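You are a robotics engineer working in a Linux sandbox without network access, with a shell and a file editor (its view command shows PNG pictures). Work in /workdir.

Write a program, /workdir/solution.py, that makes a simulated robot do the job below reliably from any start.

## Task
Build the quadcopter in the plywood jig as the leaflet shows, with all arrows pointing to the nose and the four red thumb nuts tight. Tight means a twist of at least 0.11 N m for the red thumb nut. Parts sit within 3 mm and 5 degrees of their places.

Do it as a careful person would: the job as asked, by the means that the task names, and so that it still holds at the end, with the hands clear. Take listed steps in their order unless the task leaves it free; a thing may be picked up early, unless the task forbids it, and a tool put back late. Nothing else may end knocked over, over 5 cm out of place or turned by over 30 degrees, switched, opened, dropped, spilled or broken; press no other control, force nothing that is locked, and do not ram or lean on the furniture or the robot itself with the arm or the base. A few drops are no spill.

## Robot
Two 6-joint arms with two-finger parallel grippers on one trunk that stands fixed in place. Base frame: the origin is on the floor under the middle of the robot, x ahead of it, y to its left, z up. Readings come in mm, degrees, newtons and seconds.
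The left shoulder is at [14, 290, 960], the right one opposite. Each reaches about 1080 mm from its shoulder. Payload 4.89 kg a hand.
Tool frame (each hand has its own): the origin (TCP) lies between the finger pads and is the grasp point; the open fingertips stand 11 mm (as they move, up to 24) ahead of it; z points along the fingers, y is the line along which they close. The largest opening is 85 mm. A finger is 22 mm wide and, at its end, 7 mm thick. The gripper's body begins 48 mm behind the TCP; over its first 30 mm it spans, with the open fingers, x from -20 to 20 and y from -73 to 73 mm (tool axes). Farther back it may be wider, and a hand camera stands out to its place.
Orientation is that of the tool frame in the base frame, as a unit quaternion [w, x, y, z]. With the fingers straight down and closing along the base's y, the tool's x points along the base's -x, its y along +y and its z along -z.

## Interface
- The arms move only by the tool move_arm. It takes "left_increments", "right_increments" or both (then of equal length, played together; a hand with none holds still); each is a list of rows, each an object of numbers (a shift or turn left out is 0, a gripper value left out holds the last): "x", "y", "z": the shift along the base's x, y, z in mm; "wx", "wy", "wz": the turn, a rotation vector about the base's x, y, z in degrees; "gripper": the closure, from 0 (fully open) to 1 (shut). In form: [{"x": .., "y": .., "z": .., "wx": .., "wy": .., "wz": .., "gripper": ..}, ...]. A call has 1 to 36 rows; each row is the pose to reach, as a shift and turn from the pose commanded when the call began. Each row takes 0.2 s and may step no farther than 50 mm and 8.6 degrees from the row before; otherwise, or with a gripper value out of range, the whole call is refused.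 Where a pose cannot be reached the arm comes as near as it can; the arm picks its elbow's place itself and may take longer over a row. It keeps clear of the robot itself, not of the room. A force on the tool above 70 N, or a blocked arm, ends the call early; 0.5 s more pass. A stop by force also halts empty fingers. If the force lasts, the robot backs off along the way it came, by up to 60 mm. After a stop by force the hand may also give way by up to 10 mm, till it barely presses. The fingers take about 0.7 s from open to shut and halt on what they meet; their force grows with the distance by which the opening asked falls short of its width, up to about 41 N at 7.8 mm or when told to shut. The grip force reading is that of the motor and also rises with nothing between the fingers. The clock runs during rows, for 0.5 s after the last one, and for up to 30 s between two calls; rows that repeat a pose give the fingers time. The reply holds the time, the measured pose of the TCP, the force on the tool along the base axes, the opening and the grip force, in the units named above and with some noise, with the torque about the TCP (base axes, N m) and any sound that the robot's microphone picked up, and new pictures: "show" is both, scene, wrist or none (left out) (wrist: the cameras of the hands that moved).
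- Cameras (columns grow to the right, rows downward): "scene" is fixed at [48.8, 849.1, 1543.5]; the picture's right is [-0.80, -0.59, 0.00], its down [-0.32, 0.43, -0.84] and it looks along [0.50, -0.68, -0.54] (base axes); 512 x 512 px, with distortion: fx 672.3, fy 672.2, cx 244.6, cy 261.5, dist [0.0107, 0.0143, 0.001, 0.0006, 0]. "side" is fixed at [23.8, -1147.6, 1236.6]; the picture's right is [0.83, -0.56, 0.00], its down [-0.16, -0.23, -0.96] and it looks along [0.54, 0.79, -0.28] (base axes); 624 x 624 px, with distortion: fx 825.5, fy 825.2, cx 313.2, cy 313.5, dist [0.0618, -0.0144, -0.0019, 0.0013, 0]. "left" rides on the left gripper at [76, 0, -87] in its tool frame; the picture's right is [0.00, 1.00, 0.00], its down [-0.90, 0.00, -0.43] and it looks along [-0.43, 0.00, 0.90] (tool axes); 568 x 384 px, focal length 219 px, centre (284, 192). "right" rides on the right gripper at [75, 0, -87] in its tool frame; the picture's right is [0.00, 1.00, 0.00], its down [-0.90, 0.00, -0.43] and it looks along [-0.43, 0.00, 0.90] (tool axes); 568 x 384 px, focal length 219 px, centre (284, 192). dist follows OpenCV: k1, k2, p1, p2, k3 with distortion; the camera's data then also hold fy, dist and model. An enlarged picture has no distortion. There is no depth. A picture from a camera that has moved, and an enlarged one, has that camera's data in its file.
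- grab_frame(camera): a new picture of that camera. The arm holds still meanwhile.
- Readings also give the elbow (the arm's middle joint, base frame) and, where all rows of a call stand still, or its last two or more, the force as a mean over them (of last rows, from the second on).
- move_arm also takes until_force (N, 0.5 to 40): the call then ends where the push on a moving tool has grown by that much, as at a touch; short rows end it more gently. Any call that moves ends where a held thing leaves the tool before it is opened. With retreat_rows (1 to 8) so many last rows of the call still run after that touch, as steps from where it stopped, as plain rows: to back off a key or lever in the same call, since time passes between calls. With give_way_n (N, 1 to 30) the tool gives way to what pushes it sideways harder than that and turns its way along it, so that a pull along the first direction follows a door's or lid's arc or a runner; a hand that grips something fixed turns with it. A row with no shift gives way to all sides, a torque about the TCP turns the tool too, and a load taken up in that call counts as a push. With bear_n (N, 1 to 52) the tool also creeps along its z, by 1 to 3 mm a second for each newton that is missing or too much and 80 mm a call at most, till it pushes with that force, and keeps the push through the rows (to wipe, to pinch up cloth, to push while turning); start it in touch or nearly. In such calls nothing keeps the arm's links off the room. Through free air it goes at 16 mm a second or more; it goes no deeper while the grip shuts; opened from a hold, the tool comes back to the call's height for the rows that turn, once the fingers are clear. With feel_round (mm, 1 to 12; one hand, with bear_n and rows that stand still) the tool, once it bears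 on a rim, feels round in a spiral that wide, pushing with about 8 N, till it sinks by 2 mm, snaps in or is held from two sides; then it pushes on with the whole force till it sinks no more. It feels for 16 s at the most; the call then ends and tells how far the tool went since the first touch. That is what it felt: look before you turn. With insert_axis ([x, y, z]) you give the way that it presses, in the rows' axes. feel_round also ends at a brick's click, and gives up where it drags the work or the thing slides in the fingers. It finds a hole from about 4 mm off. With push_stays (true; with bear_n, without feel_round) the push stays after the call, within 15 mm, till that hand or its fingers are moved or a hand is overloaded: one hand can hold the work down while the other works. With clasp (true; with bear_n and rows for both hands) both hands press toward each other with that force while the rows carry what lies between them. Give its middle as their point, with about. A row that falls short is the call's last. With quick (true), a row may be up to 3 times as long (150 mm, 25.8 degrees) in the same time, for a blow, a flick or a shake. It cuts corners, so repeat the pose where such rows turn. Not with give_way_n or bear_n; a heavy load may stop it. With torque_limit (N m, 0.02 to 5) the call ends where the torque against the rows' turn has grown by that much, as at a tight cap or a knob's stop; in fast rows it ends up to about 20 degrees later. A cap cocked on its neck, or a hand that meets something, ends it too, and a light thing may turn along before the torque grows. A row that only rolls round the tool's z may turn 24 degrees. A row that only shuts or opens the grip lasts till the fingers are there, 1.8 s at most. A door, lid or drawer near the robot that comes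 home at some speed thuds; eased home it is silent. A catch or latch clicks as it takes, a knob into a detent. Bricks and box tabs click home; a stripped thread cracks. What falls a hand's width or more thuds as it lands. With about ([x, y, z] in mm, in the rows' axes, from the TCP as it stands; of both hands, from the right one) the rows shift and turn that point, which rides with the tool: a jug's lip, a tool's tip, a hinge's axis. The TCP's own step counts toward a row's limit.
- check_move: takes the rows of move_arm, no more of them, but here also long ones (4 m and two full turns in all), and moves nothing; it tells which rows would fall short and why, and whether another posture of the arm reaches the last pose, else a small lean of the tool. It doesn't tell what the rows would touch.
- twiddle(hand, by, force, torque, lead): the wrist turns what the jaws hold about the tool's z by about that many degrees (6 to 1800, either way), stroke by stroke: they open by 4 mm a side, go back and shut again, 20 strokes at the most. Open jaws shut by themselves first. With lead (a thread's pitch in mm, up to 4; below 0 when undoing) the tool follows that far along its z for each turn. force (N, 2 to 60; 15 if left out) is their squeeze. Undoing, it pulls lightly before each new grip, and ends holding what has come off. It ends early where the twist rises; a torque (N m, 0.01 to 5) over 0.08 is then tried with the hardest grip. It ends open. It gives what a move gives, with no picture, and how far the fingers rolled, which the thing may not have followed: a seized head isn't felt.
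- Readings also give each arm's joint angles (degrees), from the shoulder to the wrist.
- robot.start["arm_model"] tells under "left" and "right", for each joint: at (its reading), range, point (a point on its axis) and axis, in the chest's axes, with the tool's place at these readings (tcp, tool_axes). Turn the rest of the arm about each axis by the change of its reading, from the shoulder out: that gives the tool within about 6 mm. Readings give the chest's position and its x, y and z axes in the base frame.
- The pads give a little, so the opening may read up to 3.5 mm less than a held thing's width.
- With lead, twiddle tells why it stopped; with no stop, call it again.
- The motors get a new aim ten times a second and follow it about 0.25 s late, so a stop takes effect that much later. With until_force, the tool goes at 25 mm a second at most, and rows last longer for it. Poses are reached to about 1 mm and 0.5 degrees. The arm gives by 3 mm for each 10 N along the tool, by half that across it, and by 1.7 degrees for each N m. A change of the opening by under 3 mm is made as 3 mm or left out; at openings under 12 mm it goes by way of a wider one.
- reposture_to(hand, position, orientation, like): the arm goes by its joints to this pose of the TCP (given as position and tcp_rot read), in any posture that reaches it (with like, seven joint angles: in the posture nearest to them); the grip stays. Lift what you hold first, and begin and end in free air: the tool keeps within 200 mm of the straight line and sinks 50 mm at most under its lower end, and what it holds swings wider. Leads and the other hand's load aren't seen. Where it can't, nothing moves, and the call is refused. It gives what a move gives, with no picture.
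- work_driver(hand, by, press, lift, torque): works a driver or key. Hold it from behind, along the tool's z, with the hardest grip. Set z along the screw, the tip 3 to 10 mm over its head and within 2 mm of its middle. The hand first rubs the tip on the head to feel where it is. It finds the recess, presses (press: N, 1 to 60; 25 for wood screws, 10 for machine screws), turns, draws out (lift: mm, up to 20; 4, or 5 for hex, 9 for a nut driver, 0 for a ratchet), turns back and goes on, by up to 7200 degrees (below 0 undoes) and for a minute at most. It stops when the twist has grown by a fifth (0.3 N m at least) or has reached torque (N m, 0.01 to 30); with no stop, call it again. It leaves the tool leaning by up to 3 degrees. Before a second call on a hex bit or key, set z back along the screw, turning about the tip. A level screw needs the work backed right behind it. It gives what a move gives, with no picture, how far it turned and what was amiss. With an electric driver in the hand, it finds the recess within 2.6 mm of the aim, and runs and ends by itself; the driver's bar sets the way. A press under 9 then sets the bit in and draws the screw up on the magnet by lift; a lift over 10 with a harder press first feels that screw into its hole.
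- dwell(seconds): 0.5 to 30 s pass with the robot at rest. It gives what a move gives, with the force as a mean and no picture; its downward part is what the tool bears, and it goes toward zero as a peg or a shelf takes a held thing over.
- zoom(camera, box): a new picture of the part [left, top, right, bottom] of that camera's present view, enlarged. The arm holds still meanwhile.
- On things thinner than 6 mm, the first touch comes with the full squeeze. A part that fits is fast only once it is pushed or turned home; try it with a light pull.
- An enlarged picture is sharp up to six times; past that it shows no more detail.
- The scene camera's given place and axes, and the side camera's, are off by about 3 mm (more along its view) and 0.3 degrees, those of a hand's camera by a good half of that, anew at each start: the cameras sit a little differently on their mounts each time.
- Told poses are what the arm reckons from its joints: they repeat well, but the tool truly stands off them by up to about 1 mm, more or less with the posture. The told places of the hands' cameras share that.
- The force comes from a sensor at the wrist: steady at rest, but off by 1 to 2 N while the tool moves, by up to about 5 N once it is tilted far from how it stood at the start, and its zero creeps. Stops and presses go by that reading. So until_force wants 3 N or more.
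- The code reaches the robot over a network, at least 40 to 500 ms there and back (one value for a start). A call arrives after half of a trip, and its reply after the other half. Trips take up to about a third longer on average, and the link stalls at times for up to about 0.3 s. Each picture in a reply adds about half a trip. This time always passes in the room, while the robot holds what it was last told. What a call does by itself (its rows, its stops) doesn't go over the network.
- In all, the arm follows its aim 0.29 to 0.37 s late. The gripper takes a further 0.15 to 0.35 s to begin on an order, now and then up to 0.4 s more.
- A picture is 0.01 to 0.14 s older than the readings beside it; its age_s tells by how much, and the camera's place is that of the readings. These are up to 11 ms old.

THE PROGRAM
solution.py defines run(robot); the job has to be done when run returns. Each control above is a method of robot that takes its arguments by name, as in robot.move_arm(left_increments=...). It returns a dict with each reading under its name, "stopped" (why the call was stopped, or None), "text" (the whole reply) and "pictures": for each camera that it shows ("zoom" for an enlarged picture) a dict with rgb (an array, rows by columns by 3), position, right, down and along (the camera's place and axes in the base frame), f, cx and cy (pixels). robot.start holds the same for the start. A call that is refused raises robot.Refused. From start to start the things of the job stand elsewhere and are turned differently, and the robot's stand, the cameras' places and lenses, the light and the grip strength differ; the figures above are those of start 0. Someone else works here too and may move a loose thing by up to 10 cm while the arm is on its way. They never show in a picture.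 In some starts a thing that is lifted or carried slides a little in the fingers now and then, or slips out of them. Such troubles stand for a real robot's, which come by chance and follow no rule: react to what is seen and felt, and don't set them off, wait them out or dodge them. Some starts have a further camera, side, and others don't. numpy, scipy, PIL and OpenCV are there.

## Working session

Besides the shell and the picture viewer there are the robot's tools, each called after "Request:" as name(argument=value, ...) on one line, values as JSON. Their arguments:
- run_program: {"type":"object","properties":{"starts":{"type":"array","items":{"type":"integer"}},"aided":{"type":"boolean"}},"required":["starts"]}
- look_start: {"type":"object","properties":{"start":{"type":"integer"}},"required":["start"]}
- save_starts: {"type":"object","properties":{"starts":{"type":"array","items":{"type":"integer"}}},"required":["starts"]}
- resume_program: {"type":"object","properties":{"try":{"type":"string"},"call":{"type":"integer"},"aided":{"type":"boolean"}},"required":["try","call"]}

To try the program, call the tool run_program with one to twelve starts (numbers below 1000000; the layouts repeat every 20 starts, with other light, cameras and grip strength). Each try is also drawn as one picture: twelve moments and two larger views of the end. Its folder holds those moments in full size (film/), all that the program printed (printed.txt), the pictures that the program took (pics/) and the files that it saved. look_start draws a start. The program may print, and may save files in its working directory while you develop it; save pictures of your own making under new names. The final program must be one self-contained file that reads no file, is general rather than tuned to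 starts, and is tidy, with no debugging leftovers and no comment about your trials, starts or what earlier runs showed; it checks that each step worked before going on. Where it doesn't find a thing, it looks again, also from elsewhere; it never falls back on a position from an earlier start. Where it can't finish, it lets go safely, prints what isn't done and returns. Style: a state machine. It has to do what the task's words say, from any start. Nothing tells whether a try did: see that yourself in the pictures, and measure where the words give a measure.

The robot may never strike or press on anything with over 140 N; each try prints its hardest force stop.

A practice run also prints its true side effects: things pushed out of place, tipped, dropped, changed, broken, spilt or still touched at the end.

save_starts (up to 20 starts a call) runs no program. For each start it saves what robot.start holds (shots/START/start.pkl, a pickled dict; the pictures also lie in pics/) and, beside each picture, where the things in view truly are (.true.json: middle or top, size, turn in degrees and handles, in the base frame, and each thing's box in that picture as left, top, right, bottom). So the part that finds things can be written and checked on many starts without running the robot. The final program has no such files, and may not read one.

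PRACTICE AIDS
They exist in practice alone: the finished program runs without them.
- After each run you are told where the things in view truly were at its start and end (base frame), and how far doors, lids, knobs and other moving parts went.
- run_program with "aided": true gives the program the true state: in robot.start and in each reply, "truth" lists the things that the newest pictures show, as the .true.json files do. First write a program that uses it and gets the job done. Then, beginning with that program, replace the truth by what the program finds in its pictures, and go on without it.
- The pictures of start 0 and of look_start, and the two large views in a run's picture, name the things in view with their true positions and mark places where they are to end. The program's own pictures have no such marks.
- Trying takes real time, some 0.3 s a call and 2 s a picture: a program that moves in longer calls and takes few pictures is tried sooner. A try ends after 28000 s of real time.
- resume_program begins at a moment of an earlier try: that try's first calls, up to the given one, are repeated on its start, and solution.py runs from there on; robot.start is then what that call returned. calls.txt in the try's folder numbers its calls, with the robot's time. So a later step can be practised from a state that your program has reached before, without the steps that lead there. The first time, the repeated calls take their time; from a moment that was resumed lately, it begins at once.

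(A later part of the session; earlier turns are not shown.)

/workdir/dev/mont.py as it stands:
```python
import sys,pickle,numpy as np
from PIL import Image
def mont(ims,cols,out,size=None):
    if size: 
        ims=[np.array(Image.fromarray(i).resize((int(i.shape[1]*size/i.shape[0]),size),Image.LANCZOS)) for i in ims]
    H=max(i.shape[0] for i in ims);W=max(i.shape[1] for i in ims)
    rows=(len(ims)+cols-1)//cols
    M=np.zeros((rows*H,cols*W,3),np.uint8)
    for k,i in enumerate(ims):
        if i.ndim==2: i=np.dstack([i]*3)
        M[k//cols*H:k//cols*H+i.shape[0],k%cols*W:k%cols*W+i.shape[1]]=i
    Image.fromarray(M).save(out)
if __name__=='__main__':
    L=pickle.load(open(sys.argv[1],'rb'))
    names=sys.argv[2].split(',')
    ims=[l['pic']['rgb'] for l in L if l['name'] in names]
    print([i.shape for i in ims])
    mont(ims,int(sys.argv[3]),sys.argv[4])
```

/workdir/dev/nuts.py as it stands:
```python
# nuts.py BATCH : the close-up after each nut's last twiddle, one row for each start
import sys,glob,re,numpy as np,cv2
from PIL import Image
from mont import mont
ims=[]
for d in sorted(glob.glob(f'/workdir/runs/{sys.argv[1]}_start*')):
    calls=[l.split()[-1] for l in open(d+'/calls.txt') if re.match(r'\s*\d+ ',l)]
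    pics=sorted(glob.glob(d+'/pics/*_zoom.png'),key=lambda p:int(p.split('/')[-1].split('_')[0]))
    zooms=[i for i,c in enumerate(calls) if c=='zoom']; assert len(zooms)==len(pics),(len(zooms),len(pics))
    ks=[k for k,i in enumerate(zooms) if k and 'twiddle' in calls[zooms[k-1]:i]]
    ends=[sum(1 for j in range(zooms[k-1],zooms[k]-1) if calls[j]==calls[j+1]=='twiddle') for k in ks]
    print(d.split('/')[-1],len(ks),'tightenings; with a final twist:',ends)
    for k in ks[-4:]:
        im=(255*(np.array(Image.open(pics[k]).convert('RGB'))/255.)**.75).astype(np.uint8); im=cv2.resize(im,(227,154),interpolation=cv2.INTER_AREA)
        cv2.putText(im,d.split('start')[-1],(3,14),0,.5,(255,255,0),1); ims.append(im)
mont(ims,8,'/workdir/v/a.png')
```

View /workdir/v/a.png

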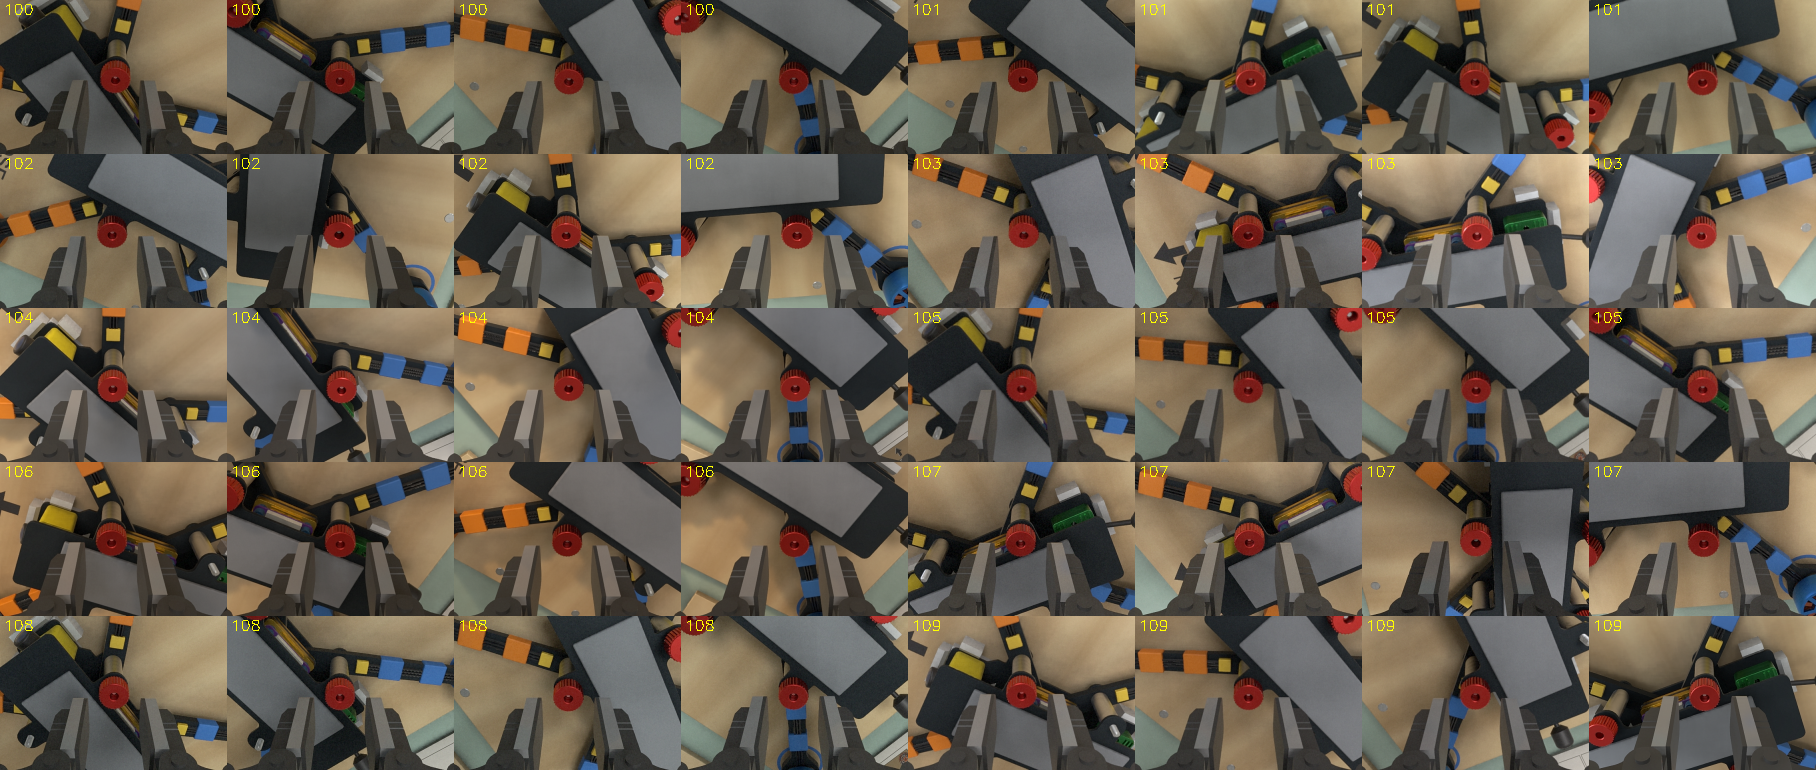

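```bash
cd /workdir; cat dev/exp_torque.py; md5sum solution.py
```

```text
#TEMP torque experiment on the last nut
_tighten = Builder.tighten
def _t2(self):
    nxt = _tighten(self)
    if len(self.bench.fitted) < 17 or not self.part.tight: return nxt
    h = self.hand; R = self.robot; K = h.side + '_increments'
    def rep(r, tag): h.note(r); _p('EXP', tag, round(heading(h.told), 1), 'F', r[h.side + '_force'], 'T', r[h.side + '_ft_torque'], r[h.side + '_width'], r[h.side + '_joint angles'][-1])
    t = shift(z=1) @ self.goal() @ self.plan.grasp.pose
    h.move(tool_pose(h.side, place(t), t[:3, 2], 0), pace=5)
    rep(R.dwell(seconds=1), 'open'); rep(R.move_arm(**{K: [{'gripper': 1}] * 6}), 'shut'); rep(R.dwell(seconds=1), 'shut')
    if int(self.bench.jig[1, 3] + 500) // 50 % 2:
        for lim in (.05, .08, .11, .14, .17, .2, .25, .3):
            rep(R.move_arm(**{K: [{'wz': .5 * k} for k in range(1, 21)]}, torque_limit=lim), f'undo {lim}')
            rep(R.dwell(seconds=1), '  rest'); rep(R.move_arm(**{K: [{'gripper': .7}] * 4}), '  open'); rep(R.move_arm(**{K: [{'gripper': 1}] * 5}), '  shut')
    else:
        rep(R.move_arm(**{K: [{'gripper': .7}] * 4}), '  open')
        for tq in (.12, .17, .22, .3, .4, .6): rep(R.twiddle(hand=h.side, by=360, force=20, torque=tq, lead=.7), f'twiddle {tq}')
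    h.lose_track()
    return nxt
Builder.tighten = _t2
5df41bb348e50f7a51cf429faead4281  solution.py
```

Request:
run_program(starts=[110,111,112,113,114,115,116,117,118,119])

```text
start 110: the program ran to its end; ended at 1316 s after 389 calls; force stops 0; side effects: none; picture: runs/026_start110/film.png
truly, at the start (base frame, mm): stud plate middle [745.0, -20.0, 776.0], turned -31.0 degrees; orange motor arm middle [676.0, 257.0, 769.0], turned 86.0 degrees; orange motor arm middle [829.0, 327.0, 771.0], turned -91.0 degrees; blue motor arm middle [616.0, 305.0, 761.0], turned -92.0 degrees; blue motor arm middle [894.0, 327.0, 771.0], turned -92.0 degrees; battery deck middle [887.0, -253.0, 756.0], turned -89.0 degrees; speed controller middle [710.0, -134.0, 745.0], turned 144.0 degrees; flight controller middle [616.0, -135.0, 745.0], turned -62.0 degrees; camera pod middle [749.0, -225.0, 752.0], turned -68.0 degrees; video transmitter middle [725.0, -301.0, 756.0], turned -74.0 degrees; frame spacer middle [807.0, -341.0, 755.0], turned 64.0 degrees; frame spacer middle [618.0, 101.0, 755.0], turned 145.0 degrees; frame spacer middle [784.0, -293.0, 755.0], turned 121.0 degrees; frame spacer middle [627.0, -31.0, 755.0], turned -71.0 degrees; red thumb nut middle [661.0, -256.0, 746.0], turned 130.0 degrees; red thumb nut middle [651.0, -337.0, 746.0], turned -115.0 degrees
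truly, at the end (base frame, mm): stud plate middle [785.0, 80.0, 784.0], turned -90.0 degrees; orange motor arm middle [721.0, 144.0, 778.0], turned 135.0 degrees; orange motor arm middle [722.0, 16.0, 778.0], turned -135.0 degrees; blue motor arm middle [850.0, 16.0, 778.0], turned -45.0 degrees; blue motor arm middle [849.0, 144.0, 778.0], turned 45.0 degrees; battery deck middle [785.0, 80.0, 801.0], turned -90.0 degrees; speed controller middle [791.0, 80.0, 774.0], turned -89.0 degrees; flight controller middle [786.0, 80.0, 784.0], turned -89.0 degrees; camera pod middle [717.0, 79.0, 775.0], turned -90.0 degrees; video transmitter middle [864.0, 81.0, 779.0], turned -89.0 degrees; frame spacer middle [817.0, 112.0, 784.0], turned 125.0 degrees; frame spacer middle [753.0, 112.0, 784.0], turned 71.0 degrees; frame spacer middle [753.0, 48.0, 784.0], turned 164.0 degrees; frame spacer middle [818.0, 48.0, 784.0], turned -84.0 degrees; red thumb nut middle [753.0, 48.0, 807.0], turned 160.0 degrees; red thumb nut middle [753.0, 112.0, 807.0], turned -39.0 degrees
The quadcopter is built and its four thumb nuts are tight.

start 111: the program ran to its end; ended at 1402 s after 408 calls; force stops 0; side effects: none; picture: runs/026_start111/film.png
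truly, at the start (base frame, mm): stud plate middle [789.0, -29.0, 778.0], turned -111.0 degrees; orange motor arm middle [700.0, 327.0, 769.0], turned 82.0 degrees; orange motor arm middle [829.0, 377.0, 771.0], turned -91.0 degrees; blue motor arm middle [625.0, 412.0, 761.0], turned -94.0 degrees; blue motor arm middle [894.0, 377.0, 771.0], turned -92.0 degrees; battery deck middle [867.0, -202.0, 756.0], turned -90.0 degrees; speed controller middle [737.0, -67.0, 745.0], turned -91.0 degrees; flight controller middle [988.0, -160.0, 745.0], turned 92.0 degrees; camera pod middle [711.0, -140.0, 752.0], turned -151.0 degrees; video transmitter middle [624.0, -200.0, 756.0], turned 76.0 degrees; frame spacer middle [622.0, 111.0, 755.0], turned 26.0 degrees; frame spacer middle [678.0, -53.0, 755.0], turned 71.0 degrees; frame spacer middle [625.0, 77.0, 755.0], turned -125.0 degrees; frame spacer middle [636.0, -21.0, 755.0], turned -99.0 degrees; red thumb nut middle [622.0, 228.0, 746.0], turned 64.0 degrees; red thumb nut middle [733.0, -214.0, 746.0], turned -71.0 degrees
truly, at the end (base frame, mm): stud plate middle [785.0, 130.0, 784.0], turned -90.0 degrees; orange motor arm middle [720.0, 194.0, 778.0], turned 136.0 degrees; orange motor arm middle [721.0, 66.0, 778.0], turned -134.0 degrees; blue motor arm middle [848.0, 194.0, 778.0], turned 46.0 degrees; blue motor arm middle [849.0, 66.0, 778.0], turned -45.0 degrees; battery deck middle [785.0, 130.0, 801.0], turned -90.0 degrees; speed controller middle [790.0, 130.0, 774.0], turned -90.0 degrees; flight controller middle [785.0, 130.0, 784.0], turned -90.0 degrees; camera pod middle [716.0, 130.0, 775.0], turned -90.0 degrees; video transmitter middle [864.0, 130.0, 779.0], turned -90.0 degrees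; frame spacer middle [753.0, 98.0, 784.0], turned 86.0 degrees; frame spacer middle [817.0, 98.0, 784.0], turned 56.0 degrees; frame spacer middle [753.0, 162.0, 784.0], turned -123.0 degrees; frame spacer middle [816.0, 162.0, 784.0], turned -54.0 degrees; red thumb nut middle [817.0, 162.0, 807.0], turned 12.0 degrees; red thumb nut middle [753.0, 162.0, 807.0], turned -29.0 degrees
The quadcopter is built and its four thumb nuts are tight.

start 112: the program ran to its end; ended at 1388 s after 402 calls; force stops 0; side effects: none; picture: runs/026_start112/film.png
truly, at the start (base frame, mm): stud plate middle [913.0, -237.0, 778.0], turned -90.0 degrees; orange motor arm middle [699.0, 101.0, 767.0], turned 101.0 degrees; orange motor arm middle [879.0, 227.0, 771.0], turned -91.0 degrees; blue motor arm middle [718.0, 318.0, 771.0], turned -78.0 degrees; blue motor arm middle [944.0, 227.0, 771.0], turned -92.0 degrees; battery deck middle [913.0, -353.0, 756.0], turned -90.0 degrees; speed controller middle [783.0, -193.0, 745.0], turned -89.0 degrees; flight controller middle [770.0, -369.0, 744.0], turned -44.0 degrees; camera pod middle [691.0, -241.0, 752.0], turned 165.0 degrees; video transmitter middle [813.0, -455.0, 756.0], turned 126.0 degrees; frame spacer middle [889.0, -167.0, 755.0], turned -88.0 degrees; frame spacer middle [655.0, -197.0, 755.0], turned -8.0 degrees; frame spacer middle [677.0, -20.0, 755.0], turned -134.0 degrees; frame spacer middle [674.0, -82.0, 755.0], turned -130.0 degrees; red thumb nut middle [700.0, -391.0, 746.0], turned 82.0 degrees; red thumb nut middle [1098.0, -217.0, 746.0], turned 172.0 degrees
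truly, at the end (base frame, mm): stud plate middle [835.0, -20.0, 784.0], turned -90.0 degrees; orange motor arm middle [771.0, 44.0, 778.0], turned 135.0 degrees; orange motor arm middle [770.0, -84.0, 778.0], turned -135.0 degrees; blue motor arm middle [900.0, 43.0, 778.0], turned 45.0 degrees; blue motor arm middle [898.0, -85.0, 778.0], turned -46.0 degrees; battery deck middle [835.0, -20.0, 801.0], turned -91.0 degrees; speed controller middle [840.0, -20.0, 774.0], turned -90.0 degrees; flight controller middle [835.0, -20.0, 784.0], turned -90.0 degrees; camera pod middle [767.0, -20.0, 775.0], turned -91.0 degrees; video transmitter middle [914.0, -21.0, 779.0], turned -91.0 degrees; frame spacer middle [867.0, 11.0, 784.0], turned -132.0 degrees; frame spacer middle [803.0, 12.0, 784.0], turned -53.0 degrees; frame spacer middle [803.0, -52.0, 784.0], turned -111.0 degrees; frame spacer middle [867.0, -52.0, 784.0], turned 169.0 degrees; red thumb nut middle [803.0, 12.0, 807.0], turned 145.0 degrees; red thumb nut middle [867.0, 12.0, 807.0], turned 4.0 degrees
The quadcopter is built and its four thumb nuts are tight.

start 113: the program ran to its end; ended at 1420 s after 431 calls; force stops 0; side effects: none; picture: runs/026_start113/film.png
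truly, at the start (base frame, mm): stud plate middle [851.0, 143.0, 776.0], turned 89.0 degrees; orange motor arm middle [648.0, 269.0, 766.0], turned 103.0 degrees; orange motor arm middle [829.0, 327.0, 771.0], turned -91.0 degrees; blue motor arm middle [742.0, 363.0, 771.0], turned -65.0 degrees; blue motor arm middle [896.0, 281.0, 769.0], turned 87.0 degrees; battery deck middle [863.0, -253.0, 756.0], turned -90.0 degrees; speed controller middle [723.0, -139.0, 745.0], turned -45.0 degrees; flight controller middle [1000.0, -135.0, 744.0], turned 174.0 degrees; camera pod middle [752.0, -360.0, 752.0], turned 44.0 degrees; video transmitter middle [723.0, -290.0, 756.0], turned -100.0 degrees; frame spacer middle [843.0, -66.0, 755.0], turned -48.0 degrees; frame spacer middle [618.0, 90.0, 755.0], turned 178.0 degrees; frame spacer middle [630.0, -178.0, 755.0], turned 150.0 degrees; frame spacer middle [627.0, -336.0, 755.0], turned 110.0 degrees; red thumb nut middle [648.0, -73.0, 746.0], turned -20.0 degrees; red thumb nut middle [698.0, -355.0, 746.0], turned -11.0 degrees
truly, at the end (base frame, mm): stud plate middle [785.0, 80.0, 784.0], turned -90.0 degrees; orange motor arm middle [721.0, 145.0, 778.0], turned 135.0 degrees; orange motor arm middle [720.0, 16.0, 778.0], turned -135.0 degrees; blue motor arm middle [849.0, 16.0, 778.0], turned -45.0 degrees; blue motor arm middle [849.0, 144.0, 778.0], turned 46.0 degrees; battery deck middle [785.0, 80.0, 801.0], turned -90.0 degrees; speed controller middle [790.0, 80.0, 774.0], turned -90.0 degrees; flight controller middle [785.0, 80.0, 784.0], turned -90.0 degrees; camera pod middle [716.0, 80.0, 775.0], turned -90.0 degrees; video transmitter middle [864.0, 79.0, 779.0], turned -91.0 degrees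; frame spacer middle [817.0, 112.0, 784.0], turned -90.0 degrees; frame spacer middle [817.0, 48.0, 784.0], turned 160.0 degrees; frame spacer middle [753.0, 112.0, 784.0], turned 104.0 degrees; frame spacer middle [753.0, 48.0, 784.0], turned 157.0 degrees; red thumb nut middle [753.0, 48.0, 807.0], turned -21.0 degrees; red thumb nut middle [753.0, 112.0, 807.0], turned 22.0 degrees
The quadcopter is built and its four thumb nuts are tight.

start 114: the program ran to its end; ended at 1342 s after 388 calls; force stops 0; side effects: none; picture: runs/026_start114/film.png
truly, at the start (base frame, mm): stud plate middle [824.0, -131.0, 778.0], turned -92.0 degrees; orange motor arm middle [633.0, 365.0, 761.0], turned -94.0 degrees; orange motor arm middle [829.0, 327.0, 771.0], turned -91.0 degrees; blue motor arm middle [765.0, 327.0, 771.0], turned -89.0 degrees; blue motor arm middle [894.0, 327.0, 771.0], turned -92.0 degrees; battery deck middle [894.0, -250.0, 756.0], turned -91.0 degrees; speed controller middle [735.0, -98.0, 745.0], turned -107.0 degrees; flight controller middle [635.0, -183.0, 745.0], turned -29.0 degrees; camera pod middle [748.0, -330.0, 752.0], turned -164.0 degrees; video transmitter middle [758.0, -271.0, 756.0], turned -81.0 degrees; frame spacer middle [639.0, -118.0, 755.0], turned -152.0 degrees; frame spacer middle [673.0, -82.0, 755.0], turned 114.0 degrees; frame spacer middle [614.0, -246.0, 755.0], turned -2.0 degrees; frame spacer middle [639.0, -333.0, 755.0], turned 1.0 degrees; red thumb nut middle [620.0, -81.0, 746.0], turned -171.0 degrees; red thumb nut middle [636.0, 116.0, 746.0], turned 99.0 degrees
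truly, at the end (base frame, mm): stud plate middle [785.0, 80.0, 784.0], turned -90.0 degrees; orange motor arm middle [721.0, 144.0, 778.0], turned 134.0 degrees; orange motor arm middle [720.0, 16.0, 778.0], turned -135.0 degrees; blue motor arm middle [848.0, 15.0, 778.0], turned -46.0 degrees; blue motor arm middle [849.0, 144.0, 778.0], turned 45.0 degrees; battery deck middle [784.0, 80.0, 801.0], turned -90.0 degrees; speed controller middle [790.0, 80.0, 774.0], turned -91.0 degrees; flight controller middle [785.0, 80.0, 784.0], turned -91.0 degrees; camera pod middle [716.0, 80.0, 775.0], turned -90.0 degrees; video transmitter middle [863.0, 80.0, 779.0], turned -90.0 degrees; frame spacer middle [753.0, 112.0, 784.0], turned 152.0 degrees; frame spacer middle [816.0, 48.0, 784.0], turned 126.0 degrees; frame spacer middle [752.0, 48.0, 784.0], turned 44.0 degrees; frame spacer middle [817.0, 112.0, 784.0], turned 105.0 degrees; red thumb nut middle [816.0, 48.0, 807.0], turned -138.0 degrees; red thumb nut middle [817.0, 112.0, 807.0], turned 49.0 degrees
The quadcopter is built and its four thumb nuts are tight.

start 115: the program ran to its end; ended at 1355 s after 385 calls; force stops 0; side effects: none; picture: runs/026_start115/film.png
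truly, at the start (base frame, mm): stud plate middle [649.0, -2.0, 774.0], turned 123.0 degrees; orange motor arm middle [778.0, 438.0, 767.0], turned -122.0 degrees; orange motor arm middle [913.0, 346.0, 771.0], turned -134.0 degrees; blue motor arm middle [869.0, 427.0, 771.0], turned 69.0 degrees; blue motor arm middle [960.0, 302.0, 771.0], turned -135.0 degrees; battery deck middle [537.0, -117.0, 756.0], turned -135.0 degrees; speed controller middle [556.0, 69.0, 745.0], turned -141.0 degrees; flight controller middle [504.0, 30.0, 745.0], turned -135.0 degrees; camera pod middle [454.0, -33.0, 752.0], turned -142.0 degrees; video transmitter middle [390.0, -52.0, 756.0], turned 45.0 degrees; frame spacer middle [511.0, 119.0, 755.0], turned 66.0 degrees; frame spacer middle [517.0, 229.0, 755.0], turned -23.0 degrees; frame spacer middle [705.0, -132.0, 755.0], turned -109.0 degrees; frame spacer middle [346.0, 3.0, 755.0], turned -16.0 degrees; red thumb nut middle [590.0, 255.0, 746.0], turned 60.0 degrees; red thumb nut middle [486.0, 169.0, 746.0], turned -61.0 degrees
truly, at the end (base frame, mm): stud plate middle [718.0, 173.0, 784.0], turned -135.0 degrees; orange motor arm middle [627.0, 173.0, 778.0], turned 180.0 degrees; orange motor arm middle [717.0, 264.0, 778.0], turned 91.0 degrees; blue motor arm middle [809.0, 174.0, 778.0], turned 1.0 degrees; blue motor arm middle [719.0, 82.0, 778.0], turned -89.0 degrees; battery deck middle [718.0, 173.0, 801.0], turned -135.0 degrees; speed controller middle [722.0, 170.0, 774.0], turned -134.0 degrees; flight controller middle [718.0, 173.0, 784.0], turned -134.0 degrees; camera pod middle [669.0, 221.0, 775.0], turned -134.0 degrees; video transmitter middle [774.0, 118.0, 779.0], turned -134.0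 degrees; frame spacer middle [763.0, 173.0, 784.0], turned 81.0 degrees; frame spacer middle [717.0, 218.0, 784.0], turned -98.0 degrees; frame spacer middle [718.0, 128.0, 784.0], turned -166.0 degrees; frame spacer middle [672.0, 173.0, 784.0], turned 24.0 degrees; red thumb nut middle [718.0, 128.0, 807.0], turned 102.0 degrees; red thumb nut middle [717.0, 218.0, 807.0], turned -15.0 degrees
The quadcopter is built and its four thumb nuts are tight.

start 116: the program ran to its end; ended at 1395 s after 396 calls; force stops 0; side effects: none; picture: runs/026_start116/film.png
truly, at the start (base frame, mm): stud plate middle [804.0, -163.0, 778.0], turned -144.0 degrees; orange motor arm middle [692.0, 291.0, 771.0], turned -84.0 degrees; orange motor arm middle [821.0, 300.0, 771.0], turned -87.0 degrees; blue motor arm middle [757.0, 296.0, 771.0], turned -85.0 degrees; blue motor arm middle [887.0, 304.0, 771.0], turned -88.0 degrees; battery deck middle [863.0, -303.0, 756.0], turned -90.0 degrees; speed controller middle [721.0, -204.0, 745.0], turned -70.0 degrees; flight controller middle [619.0, -32.0, 744.0], turned 123.0 degrees; camera pod middle [662.0, -307.0, 752.0], turned -154.0 degrees; video transmitter middle [781.0, -390.0, 756.0], turned 93.0 degrees; frame spacer middle [706.0, -334.0, 755.0], turned 1.0 degrees; frame spacer middle [966.0, -280.0, 755.0], turned 135.0 degrees; frame spacer middle [629.0, 93.0, 755.0], turned 174.0 degrees; frame spacer middle [617.0, 50.0, 755.0], turned -38.0 degrees; red thumb nut middle [609.0, 136.0, 746.0], turned -118.0 degrees; red thumb nut middle [645.0, -156.0, 746.0], turned 141.0 degrees
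truly, at the end (base frame, mm): stud plate middle [785.0, 30.0, 784.0], turned -90.0 degrees; orange motor arm middle [722.0, 94.0, 778.0], turned 135.0 degrees; orange motor arm middle [721.0, -34.0, 778.0], turned -135.0 degrees; blue motor arm middle [850.0, 94.0, 778.0], turned 45.0 degrees; blue motor arm middle [849.0, -35.0, 778.0], turned -46.0 degrees; battery deck middle [785.0, 30.0, 801.0], turned -90.0 degrees; speed controller middle [791.0, 30.0, 774.0], turned -90.0 degrees; flight controller middle [786.0, 30.0, 784.0], turned -90.0 degrees; camera pod middle [717.0, 31.0, 775.0], turned -91.0 degrees; video transmitter middle [864.0, 30.0, 779.0], turned -90.0 degrees; frame spacer middle [753.0, -2.0, 784.0], turned 46.0 degrees; frame spacer middle [817.0, 61.0, 784.0], turned 160.0 degrees; frame spacer middle [817.0, -2.0, 784.0], turned 84.0 degrees; frame spacer middle [754.0, 62.0, 784.0], turned -103.0 degrees; red thumb nut middle [753.0, 62.0, 807.0], turned -71.0 degrees; red thumb nut middle [817.0, 62.0, 807.0], turned -167.0 degrees
The quadcopter is built and its four thumb nuts are tight.

start 117: the program ran to its end; ended at 1627 s after 467 calls; force stops 0; side effects: none; picture: runs/026_start117/film.png
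truly, at the start (base frame, mm): stud plate middle [852.0, -170.0, 777.0], turned 165.0 degrees; orange motor arm middle [684.0, 184.0, 769.0], turned 112.0 degrees; orange motor arm middle [829.0, 277.0, 771.0], turned -91.0 degrees; blue motor arm middle [765.0, 277.0, 771.0], turned -89.0 degrees; blue motor arm middle [902.0, 261.0, 771.0], turned -98.0 degrees; battery deck middle [882.0, -309.0, 756.0], turned -83.0 degrees; speed controller middle [681.0, -138.0, 745.0], turned -47.0 degrees; flight controller middle [637.0, -233.0, 744.0], turned 157.0 degrees; camera pod middle [730.0, -226.0, 752.0], turned -62.0 degrees; video transmitter middle [727.0, -364.0, 756.0], turned 12.0 degrees; frame spacer middle [922.0, 92.0, 755.0], turned 83.0 degrees; frame spacer middle [842.0, -395.0, 755.0], turned 146.0 degrees; frame spacer middle [724.0, -294.0, 755.0], turned 28.0 degrees; frame spacer middle [749.0, -161.0, 755.0], turned -117.0 degrees; red thumb nut middle [633.0, -355.0, 746.0], turned -151.0 degrees; red thumb nut middle [905.0, -394.0, 746.0], turned 152.0 degrees
truly, at the end (base frame, mm): stud plate middle [785.0, 30.0, 784.0], turned -90.0 degrees; orange motor arm middle [721.0, 94.0, 778.0], turned 135.0 degrees; orange motor arm middle [721.0, -34.0, 778.0], turned -135.0 degrees; blue motor arm middle [850.0, 94.0, 778.0], turned 45.0 degrees; blue motor arm middle [849.0, -34.0, 778.0], turned -46.0 degrees; battery deck middle [785.0, 30.0, 801.0], turned -91.0 degrees; speed controller middle [790.0, 30.0, 774.0], turned -90.0 degrees; flight controller middle [785.0, 30.0, 784.0], turned -90.0 degrees; camera pod middle [717.0, 30.0, 775.0], turned -90.0 degrees; video transmitter middle [864.0, 29.0, 779.0], turned -90.0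 degrees; frame spacer middle [818.0, 62.0, 784.0], turned 172.0 degrees; frame spacer middle [817.0, -2.0, 784.0], turned 102.0 degrees; frame spacer middle [753.0, -2.0, 784.0], turned 67.0 degrees; frame spacer middle [754.0, 62.0, 784.0], turned -159.0 degrees; red thumb nut middle [817.0, 62.0, 807.0], turned -101.0 degrees; red thumb nut middle [753.0, -2.0, 807.0], turned 130.0 degrees
The quadcopter is built and its four thumb nuts are tight.

start 118: the program ran to its end; ended at 1603 s after 474 calls; force stops 0; side effects: none; picture: runs/026_start118/film.png
truly, at the start (base frame, mm): stud plate middle [752.0, -19.0, 776.0], turned -177.0 degrees; orange motor arm middle [646.0, 280.0, 762.0], turned -71.0 degrees; orange motor arm middle [813.0, 332.0, 771.0], turned -88.0 degrees; blue motor arm middle [748.0, 329.0, 771.0], turned -86.0 degrees; blue motor arm middle [878.0, 335.0, 771.0], turned -89.0 degrees; battery deck middle [874.0, -292.0, 756.0], turned -88.0 degrees; speed controller middle [658.0, -148.0, 745.0], turned -141.0 degrees; flight controller middle [617.0, 126.0, 745.0], turned -154.0 degrees; camera pod middle [741.0, -229.0, 752.0], turned 2.0 degrees; video transmitter middle [743.0, -293.0, 756.0], turned -80.0 degrees; frame spacer middle [730.0, -163.0, 755.0], turned -68.0 degrees; frame spacer middle [631.0, -233.0, 755.0], turned 150.0 degrees; frame spacer middle [663.0, -222.0, 755.0], turned -57.0 degrees; frame spacer middle [648.0, -1.0, 755.0], turned 87.0 degrees; red thumb nut middle [887.0, -84.0, 746.0], turned -60.0 degrees; red thumb nut middle [649.0, -87.0, 746.0], turned 85.0 degrees
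truly, at the end (base frame, mm): stud plate middle [785.0, 80.0, 784.0], turned -90.0 degrees; orange motor arm middle [720.0, 143.0, 778.0], turned 136.0 degrees; orange motor arm middle [721.0, 16.0, 778.0], turned -135.0 degrees; blue motor arm middle [849.0, 16.0, 778.0], turned -45.0 degrees; blue motor arm middle [849.0, 144.0, 778.0], turned 45.0 degrees; battery deck middle [785.0, 80.0, 801.0], turned -90.0 degrees; speed controller middle [790.0, 80.0, 774.0], turned -90.0 degrees; flight controller middle [785.0, 80.0, 784.0], turned -90.0 degrees; camera pod middle [716.0, 79.0, 775.0], turned -90.0 degrees; video transmitter middle [864.0, 80.0, 779.0], turned -90.0 degrees; frame spacer middle [817.0, 48.0, 784.0], turned -126.0 degrees; frame spacer middle [754.0, 47.0, 784.0], turned -164.0 degrees; frame spacer middle [753.0, 112.0, 784.0], turned -117.0 degrees; frame spacer middle [817.0, 112.0, 784.0], turned 180.0 degrees; red thumb nut middle [753.0, 48.0, 807.0], turned -76.0 degrees; red thumb nut middle [817.0, 112.0, 807.0], turned 25.0 degrees
The quadcopter is built and its four thumb nuts are tight.

start 119: the program ran to its end; ended at 1770 s after 513 calls; force stops 0; side effects: none; picture: runs/026_start119/film.png
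truly, at the start (base frame, mm): stud plate middle [841.0, 12.0, 776.0], turned -108.0 degrees; orange motor arm middle [666.0, 276.0, 761.0], turned -87.0 degrees; orange motor arm middle [879.0, 327.0, 771.0], turned -91.0 degrees; blue motor arm middle [781.0, 400.0, 771.0], turned -43.0 degrees; blue motor arm middle [944.0, 327.0, 771.0], turned -92.0 degrees; battery deck middle [922.0, -263.0, 756.0], turned -87.0 degrees; speed controller middle [743.0, -100.0, 745.0], turned -70.0 degrees; flight controller middle [751.0, -178.0, 745.0], turned -70.0 degrees; camera pod middle [662.0, -25.0, 752.0], turned -136.0 degrees; video transmitter middle [727.0, -292.0, 756.0], turned -128.0 degrees; frame spacer middle [681.0, -108.0, 755.0], turned 112.0 degrees; frame spacer middle [667.0, 124.0, 755.0], turned 30.0 degrees; frame spacer middle [845.0, -343.0, 755.0], turned -117.0 degrees; frame spacer middle [803.0, -229.0, 755.0], turned -153.0 degrees; red thumb nut middle [1036.0, -101.0, 746.0], turned 0.0 degrees; red thumb nut middle [799.0, -275.0, 746.0], turned -117.0 degrees
truly, at the end (base frame, mm): stud plate middle [835.0, 80.0, 784.0], turned -90.0 degrees; orange motor arm middle [770.0, 16.0, 778.0], turned -135.0 degrees; orange motor arm middle [771.0, 144.0, 778.0], turned 135.0 degrees; blue motor arm middle [899.0, 144.0, 778.0], turned 45.0 degrees; blue motor arm middle [898.0, 15.0, 778.0], turned -46.0 degrees; battery deck middle [835.0, 80.0, 801.0], turned -90.0 degrees; speed controller middle [840.0, 80.0, 774.0], turned -91.0 degrees; flight controller middle [835.0, 80.0, 784.0], turned -91.0 degrees; camera pod middle [766.0, 80.0, 775.0], turned -90.0 degrees; video transmitter middle [914.0, 79.0, 779.0], turned -90.0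 degrees; frame spacer middle [803.0, 48.0, 784.0], turned -175.0 degrees; frame spacer middle [803.0, 112.0, 784.0], turned 2.0 degrees; frame spacer middle [867.0, 48.0, 784.0], turned -125.0 degrees; frame spacer middle [867.0, 112.0, 784.0], turned -115.0 degrees; red thumb nut middle [867.0, 112.0, 807.0], turned 70.0 degrees; red thumb nut middle [802.0, 48.0, 807.0], turned -48.0 degrees
The quadcopter is built and its four thumb nuts are tight.
```

```bash
cd /workdir/dev; python nuts.py 026; cat ../runs/026_start116/pics/$(ls ../runs/026_start116/pics | grep json | tail -1) | head -c 600; tail -3 ../runs/026_start116/calls.txt; head -3 ../runs/026_start116/calls.txt
```

```text
026_start110 4 tightenings; with a final twist: [1, 1, 1, 1]
026_start111 4 tightenings; with a final twist: [1, 1, 1, 1]
026_start112 4 tightenings; with a final twist: [1, 1, 1, 1]
026_start113 4 tightenings; with a final twist: [1, 1, 1, 1]
026_start114 4 tightenings; with a final twist: [1, 1, 1, 1]
026_start115 4 tightenings; with a final twist: [1, 1, 1, 1]
026_start116 4 tightenings; with a final twist: [1, 1, 1, 1]
026_start117 4 tightenings; with a final twist: [1, 1, 1, 1]
026_start118 4 tightenings; with a final twist: [1, 1, 1, 1]
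026_start119 4 tightenings; with a final twist: [1, 1, 1, 1]
{"position": [757.8, 105.5, 938.7], "right": [0.5884, 0.8085, -0.0067], "down": [0.7326, -0.5296, 0.4277], "along": [0.3422, -0.2566, -0.9039], "f": 680.9, "cx": 282.4, "cy": 137.7, "age_s": 0.118}394 1388.9 s move_arm
395 1389.1 s zoom
396 1395.0 s move_arm
1 2.8 s move_arm
2 5.5 s move_arm
3 5.7 s zoom
```

View /workdir/v/a.png

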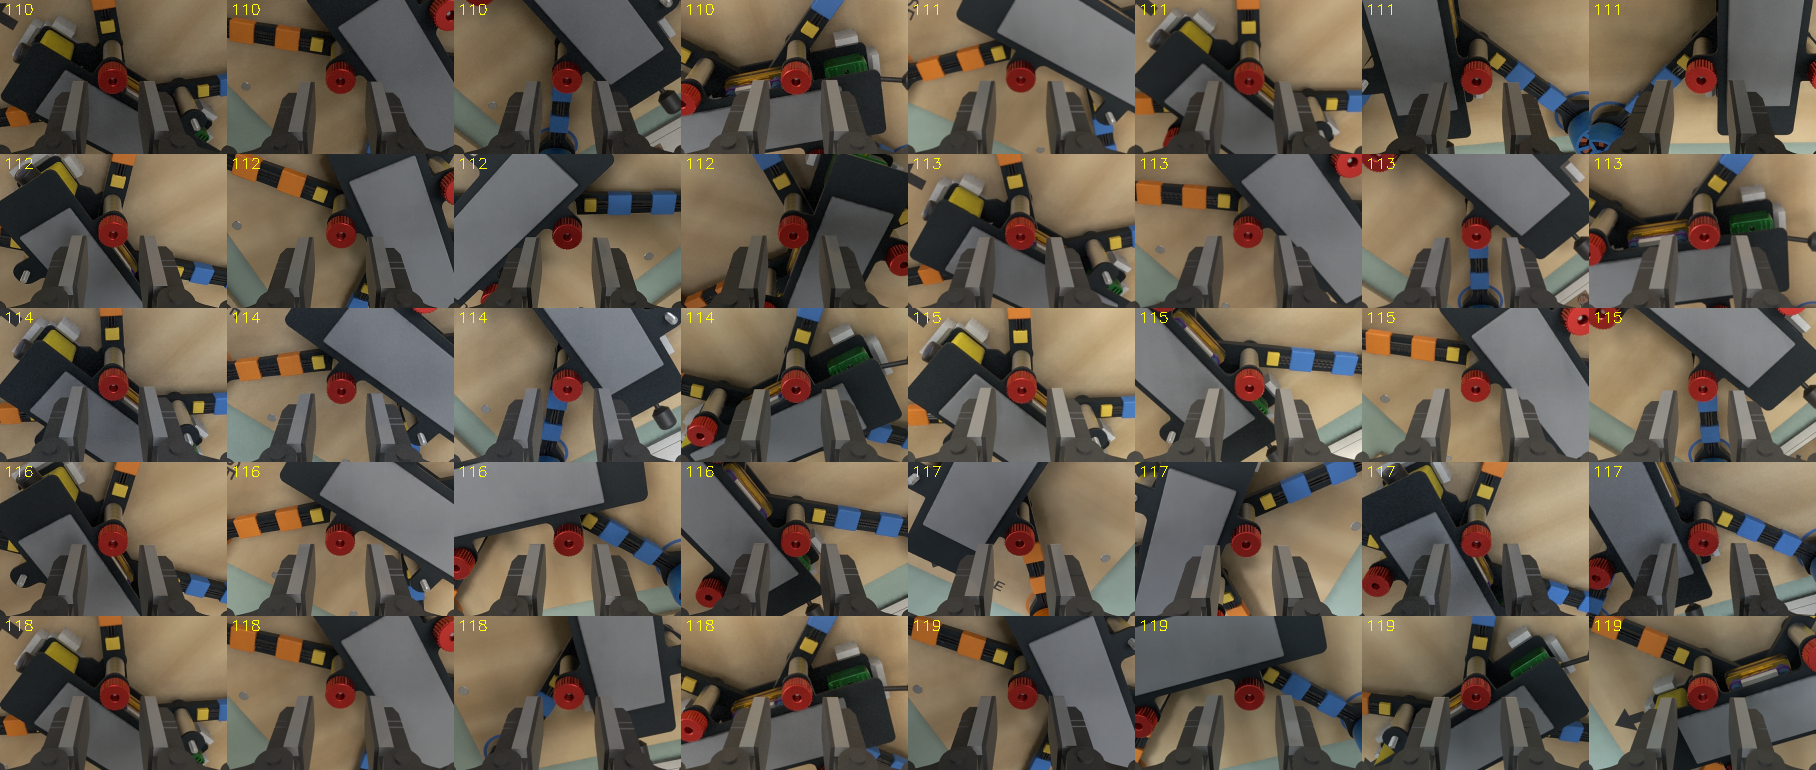

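```bash
cd /workdir && md5sum solution.py dev/final_025.py && ls runs | tail -30 && ls runs/026_start119 && cat runs/026_start119/printed.txt && head -50 runs/026_start119/calls.txt
```

```text
5df41bb348e50f7a51cf429faead4281  solution.py
5df41bb348e50f7a51cf429faead4281  dev/final_025.py
024_start1021
024_start1025
024_start1030
024_start1032
024_start1036
024_start1039
024_start62
024_start63
024_start67
024_start71
025_start100
025_start101
025_start102
025_start103
025_start104
025_start105
025_start106
025_start107
025_start108
025_start109
026_start110
026_start111
026_start112
026_start113
026_start114
026_start115
026_start116
026_start117
026_start118
026_start119
calls.txt
film
film.png
pics
printed.txt
solution.py
The quadcopter is built and its four thumb nuts are tight.
1 3.0 s move_arm
2 5.4 s move_arm
3 5.5 s zoom
4 5.7 s zoom
5 5.9 s zoom
6 6.0 s zoom
7 8.9 s move_arm
8 9.1 s zoom
9 9.2 s zoom
10 11.3 s move_arm
11 11.4 s zoom
12 11.6 s zoom
13 14.6 s move_arm
14 14.8 s zoom
15 14.9 s zoom
16 16.8 s move_arm
17 16.9 s zoom
18 17.1 s zoom
19 21.7 s move_arm
20 25.8 s move_arm
21 25.9 s zoom
22 26.2 s zoom
23 26.4 s zoom
24 26.6 s zoom
25 28.6 s move_arm
26 28.7 s zoom
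27 28.9 s zoom
28 31.7 s move_arm
29 31.8 s zoom
30 32.0 s zoom
31 53.0 s move_arm
32 58.2 s move_arm
33 58.3 s zoom
34 60.4 s move_arm
35 60.5 s zoom
36 64.2 s move_arm
37 66.5 s move_arm
38 68.2 s move_arm
39 68.3 s zoom
40 71.6 s move_arm
41 71.8 s zoom
42 72.6 s zoom
43 74.6 s move_arm
44 74.7 s zoom
45 74.9 s zoom
46 80.3 s move_arm
47 81.8 s move_arm
48 83.8 s move_arm
49 84.0 s zoom
50 90.0 s move_arm
```

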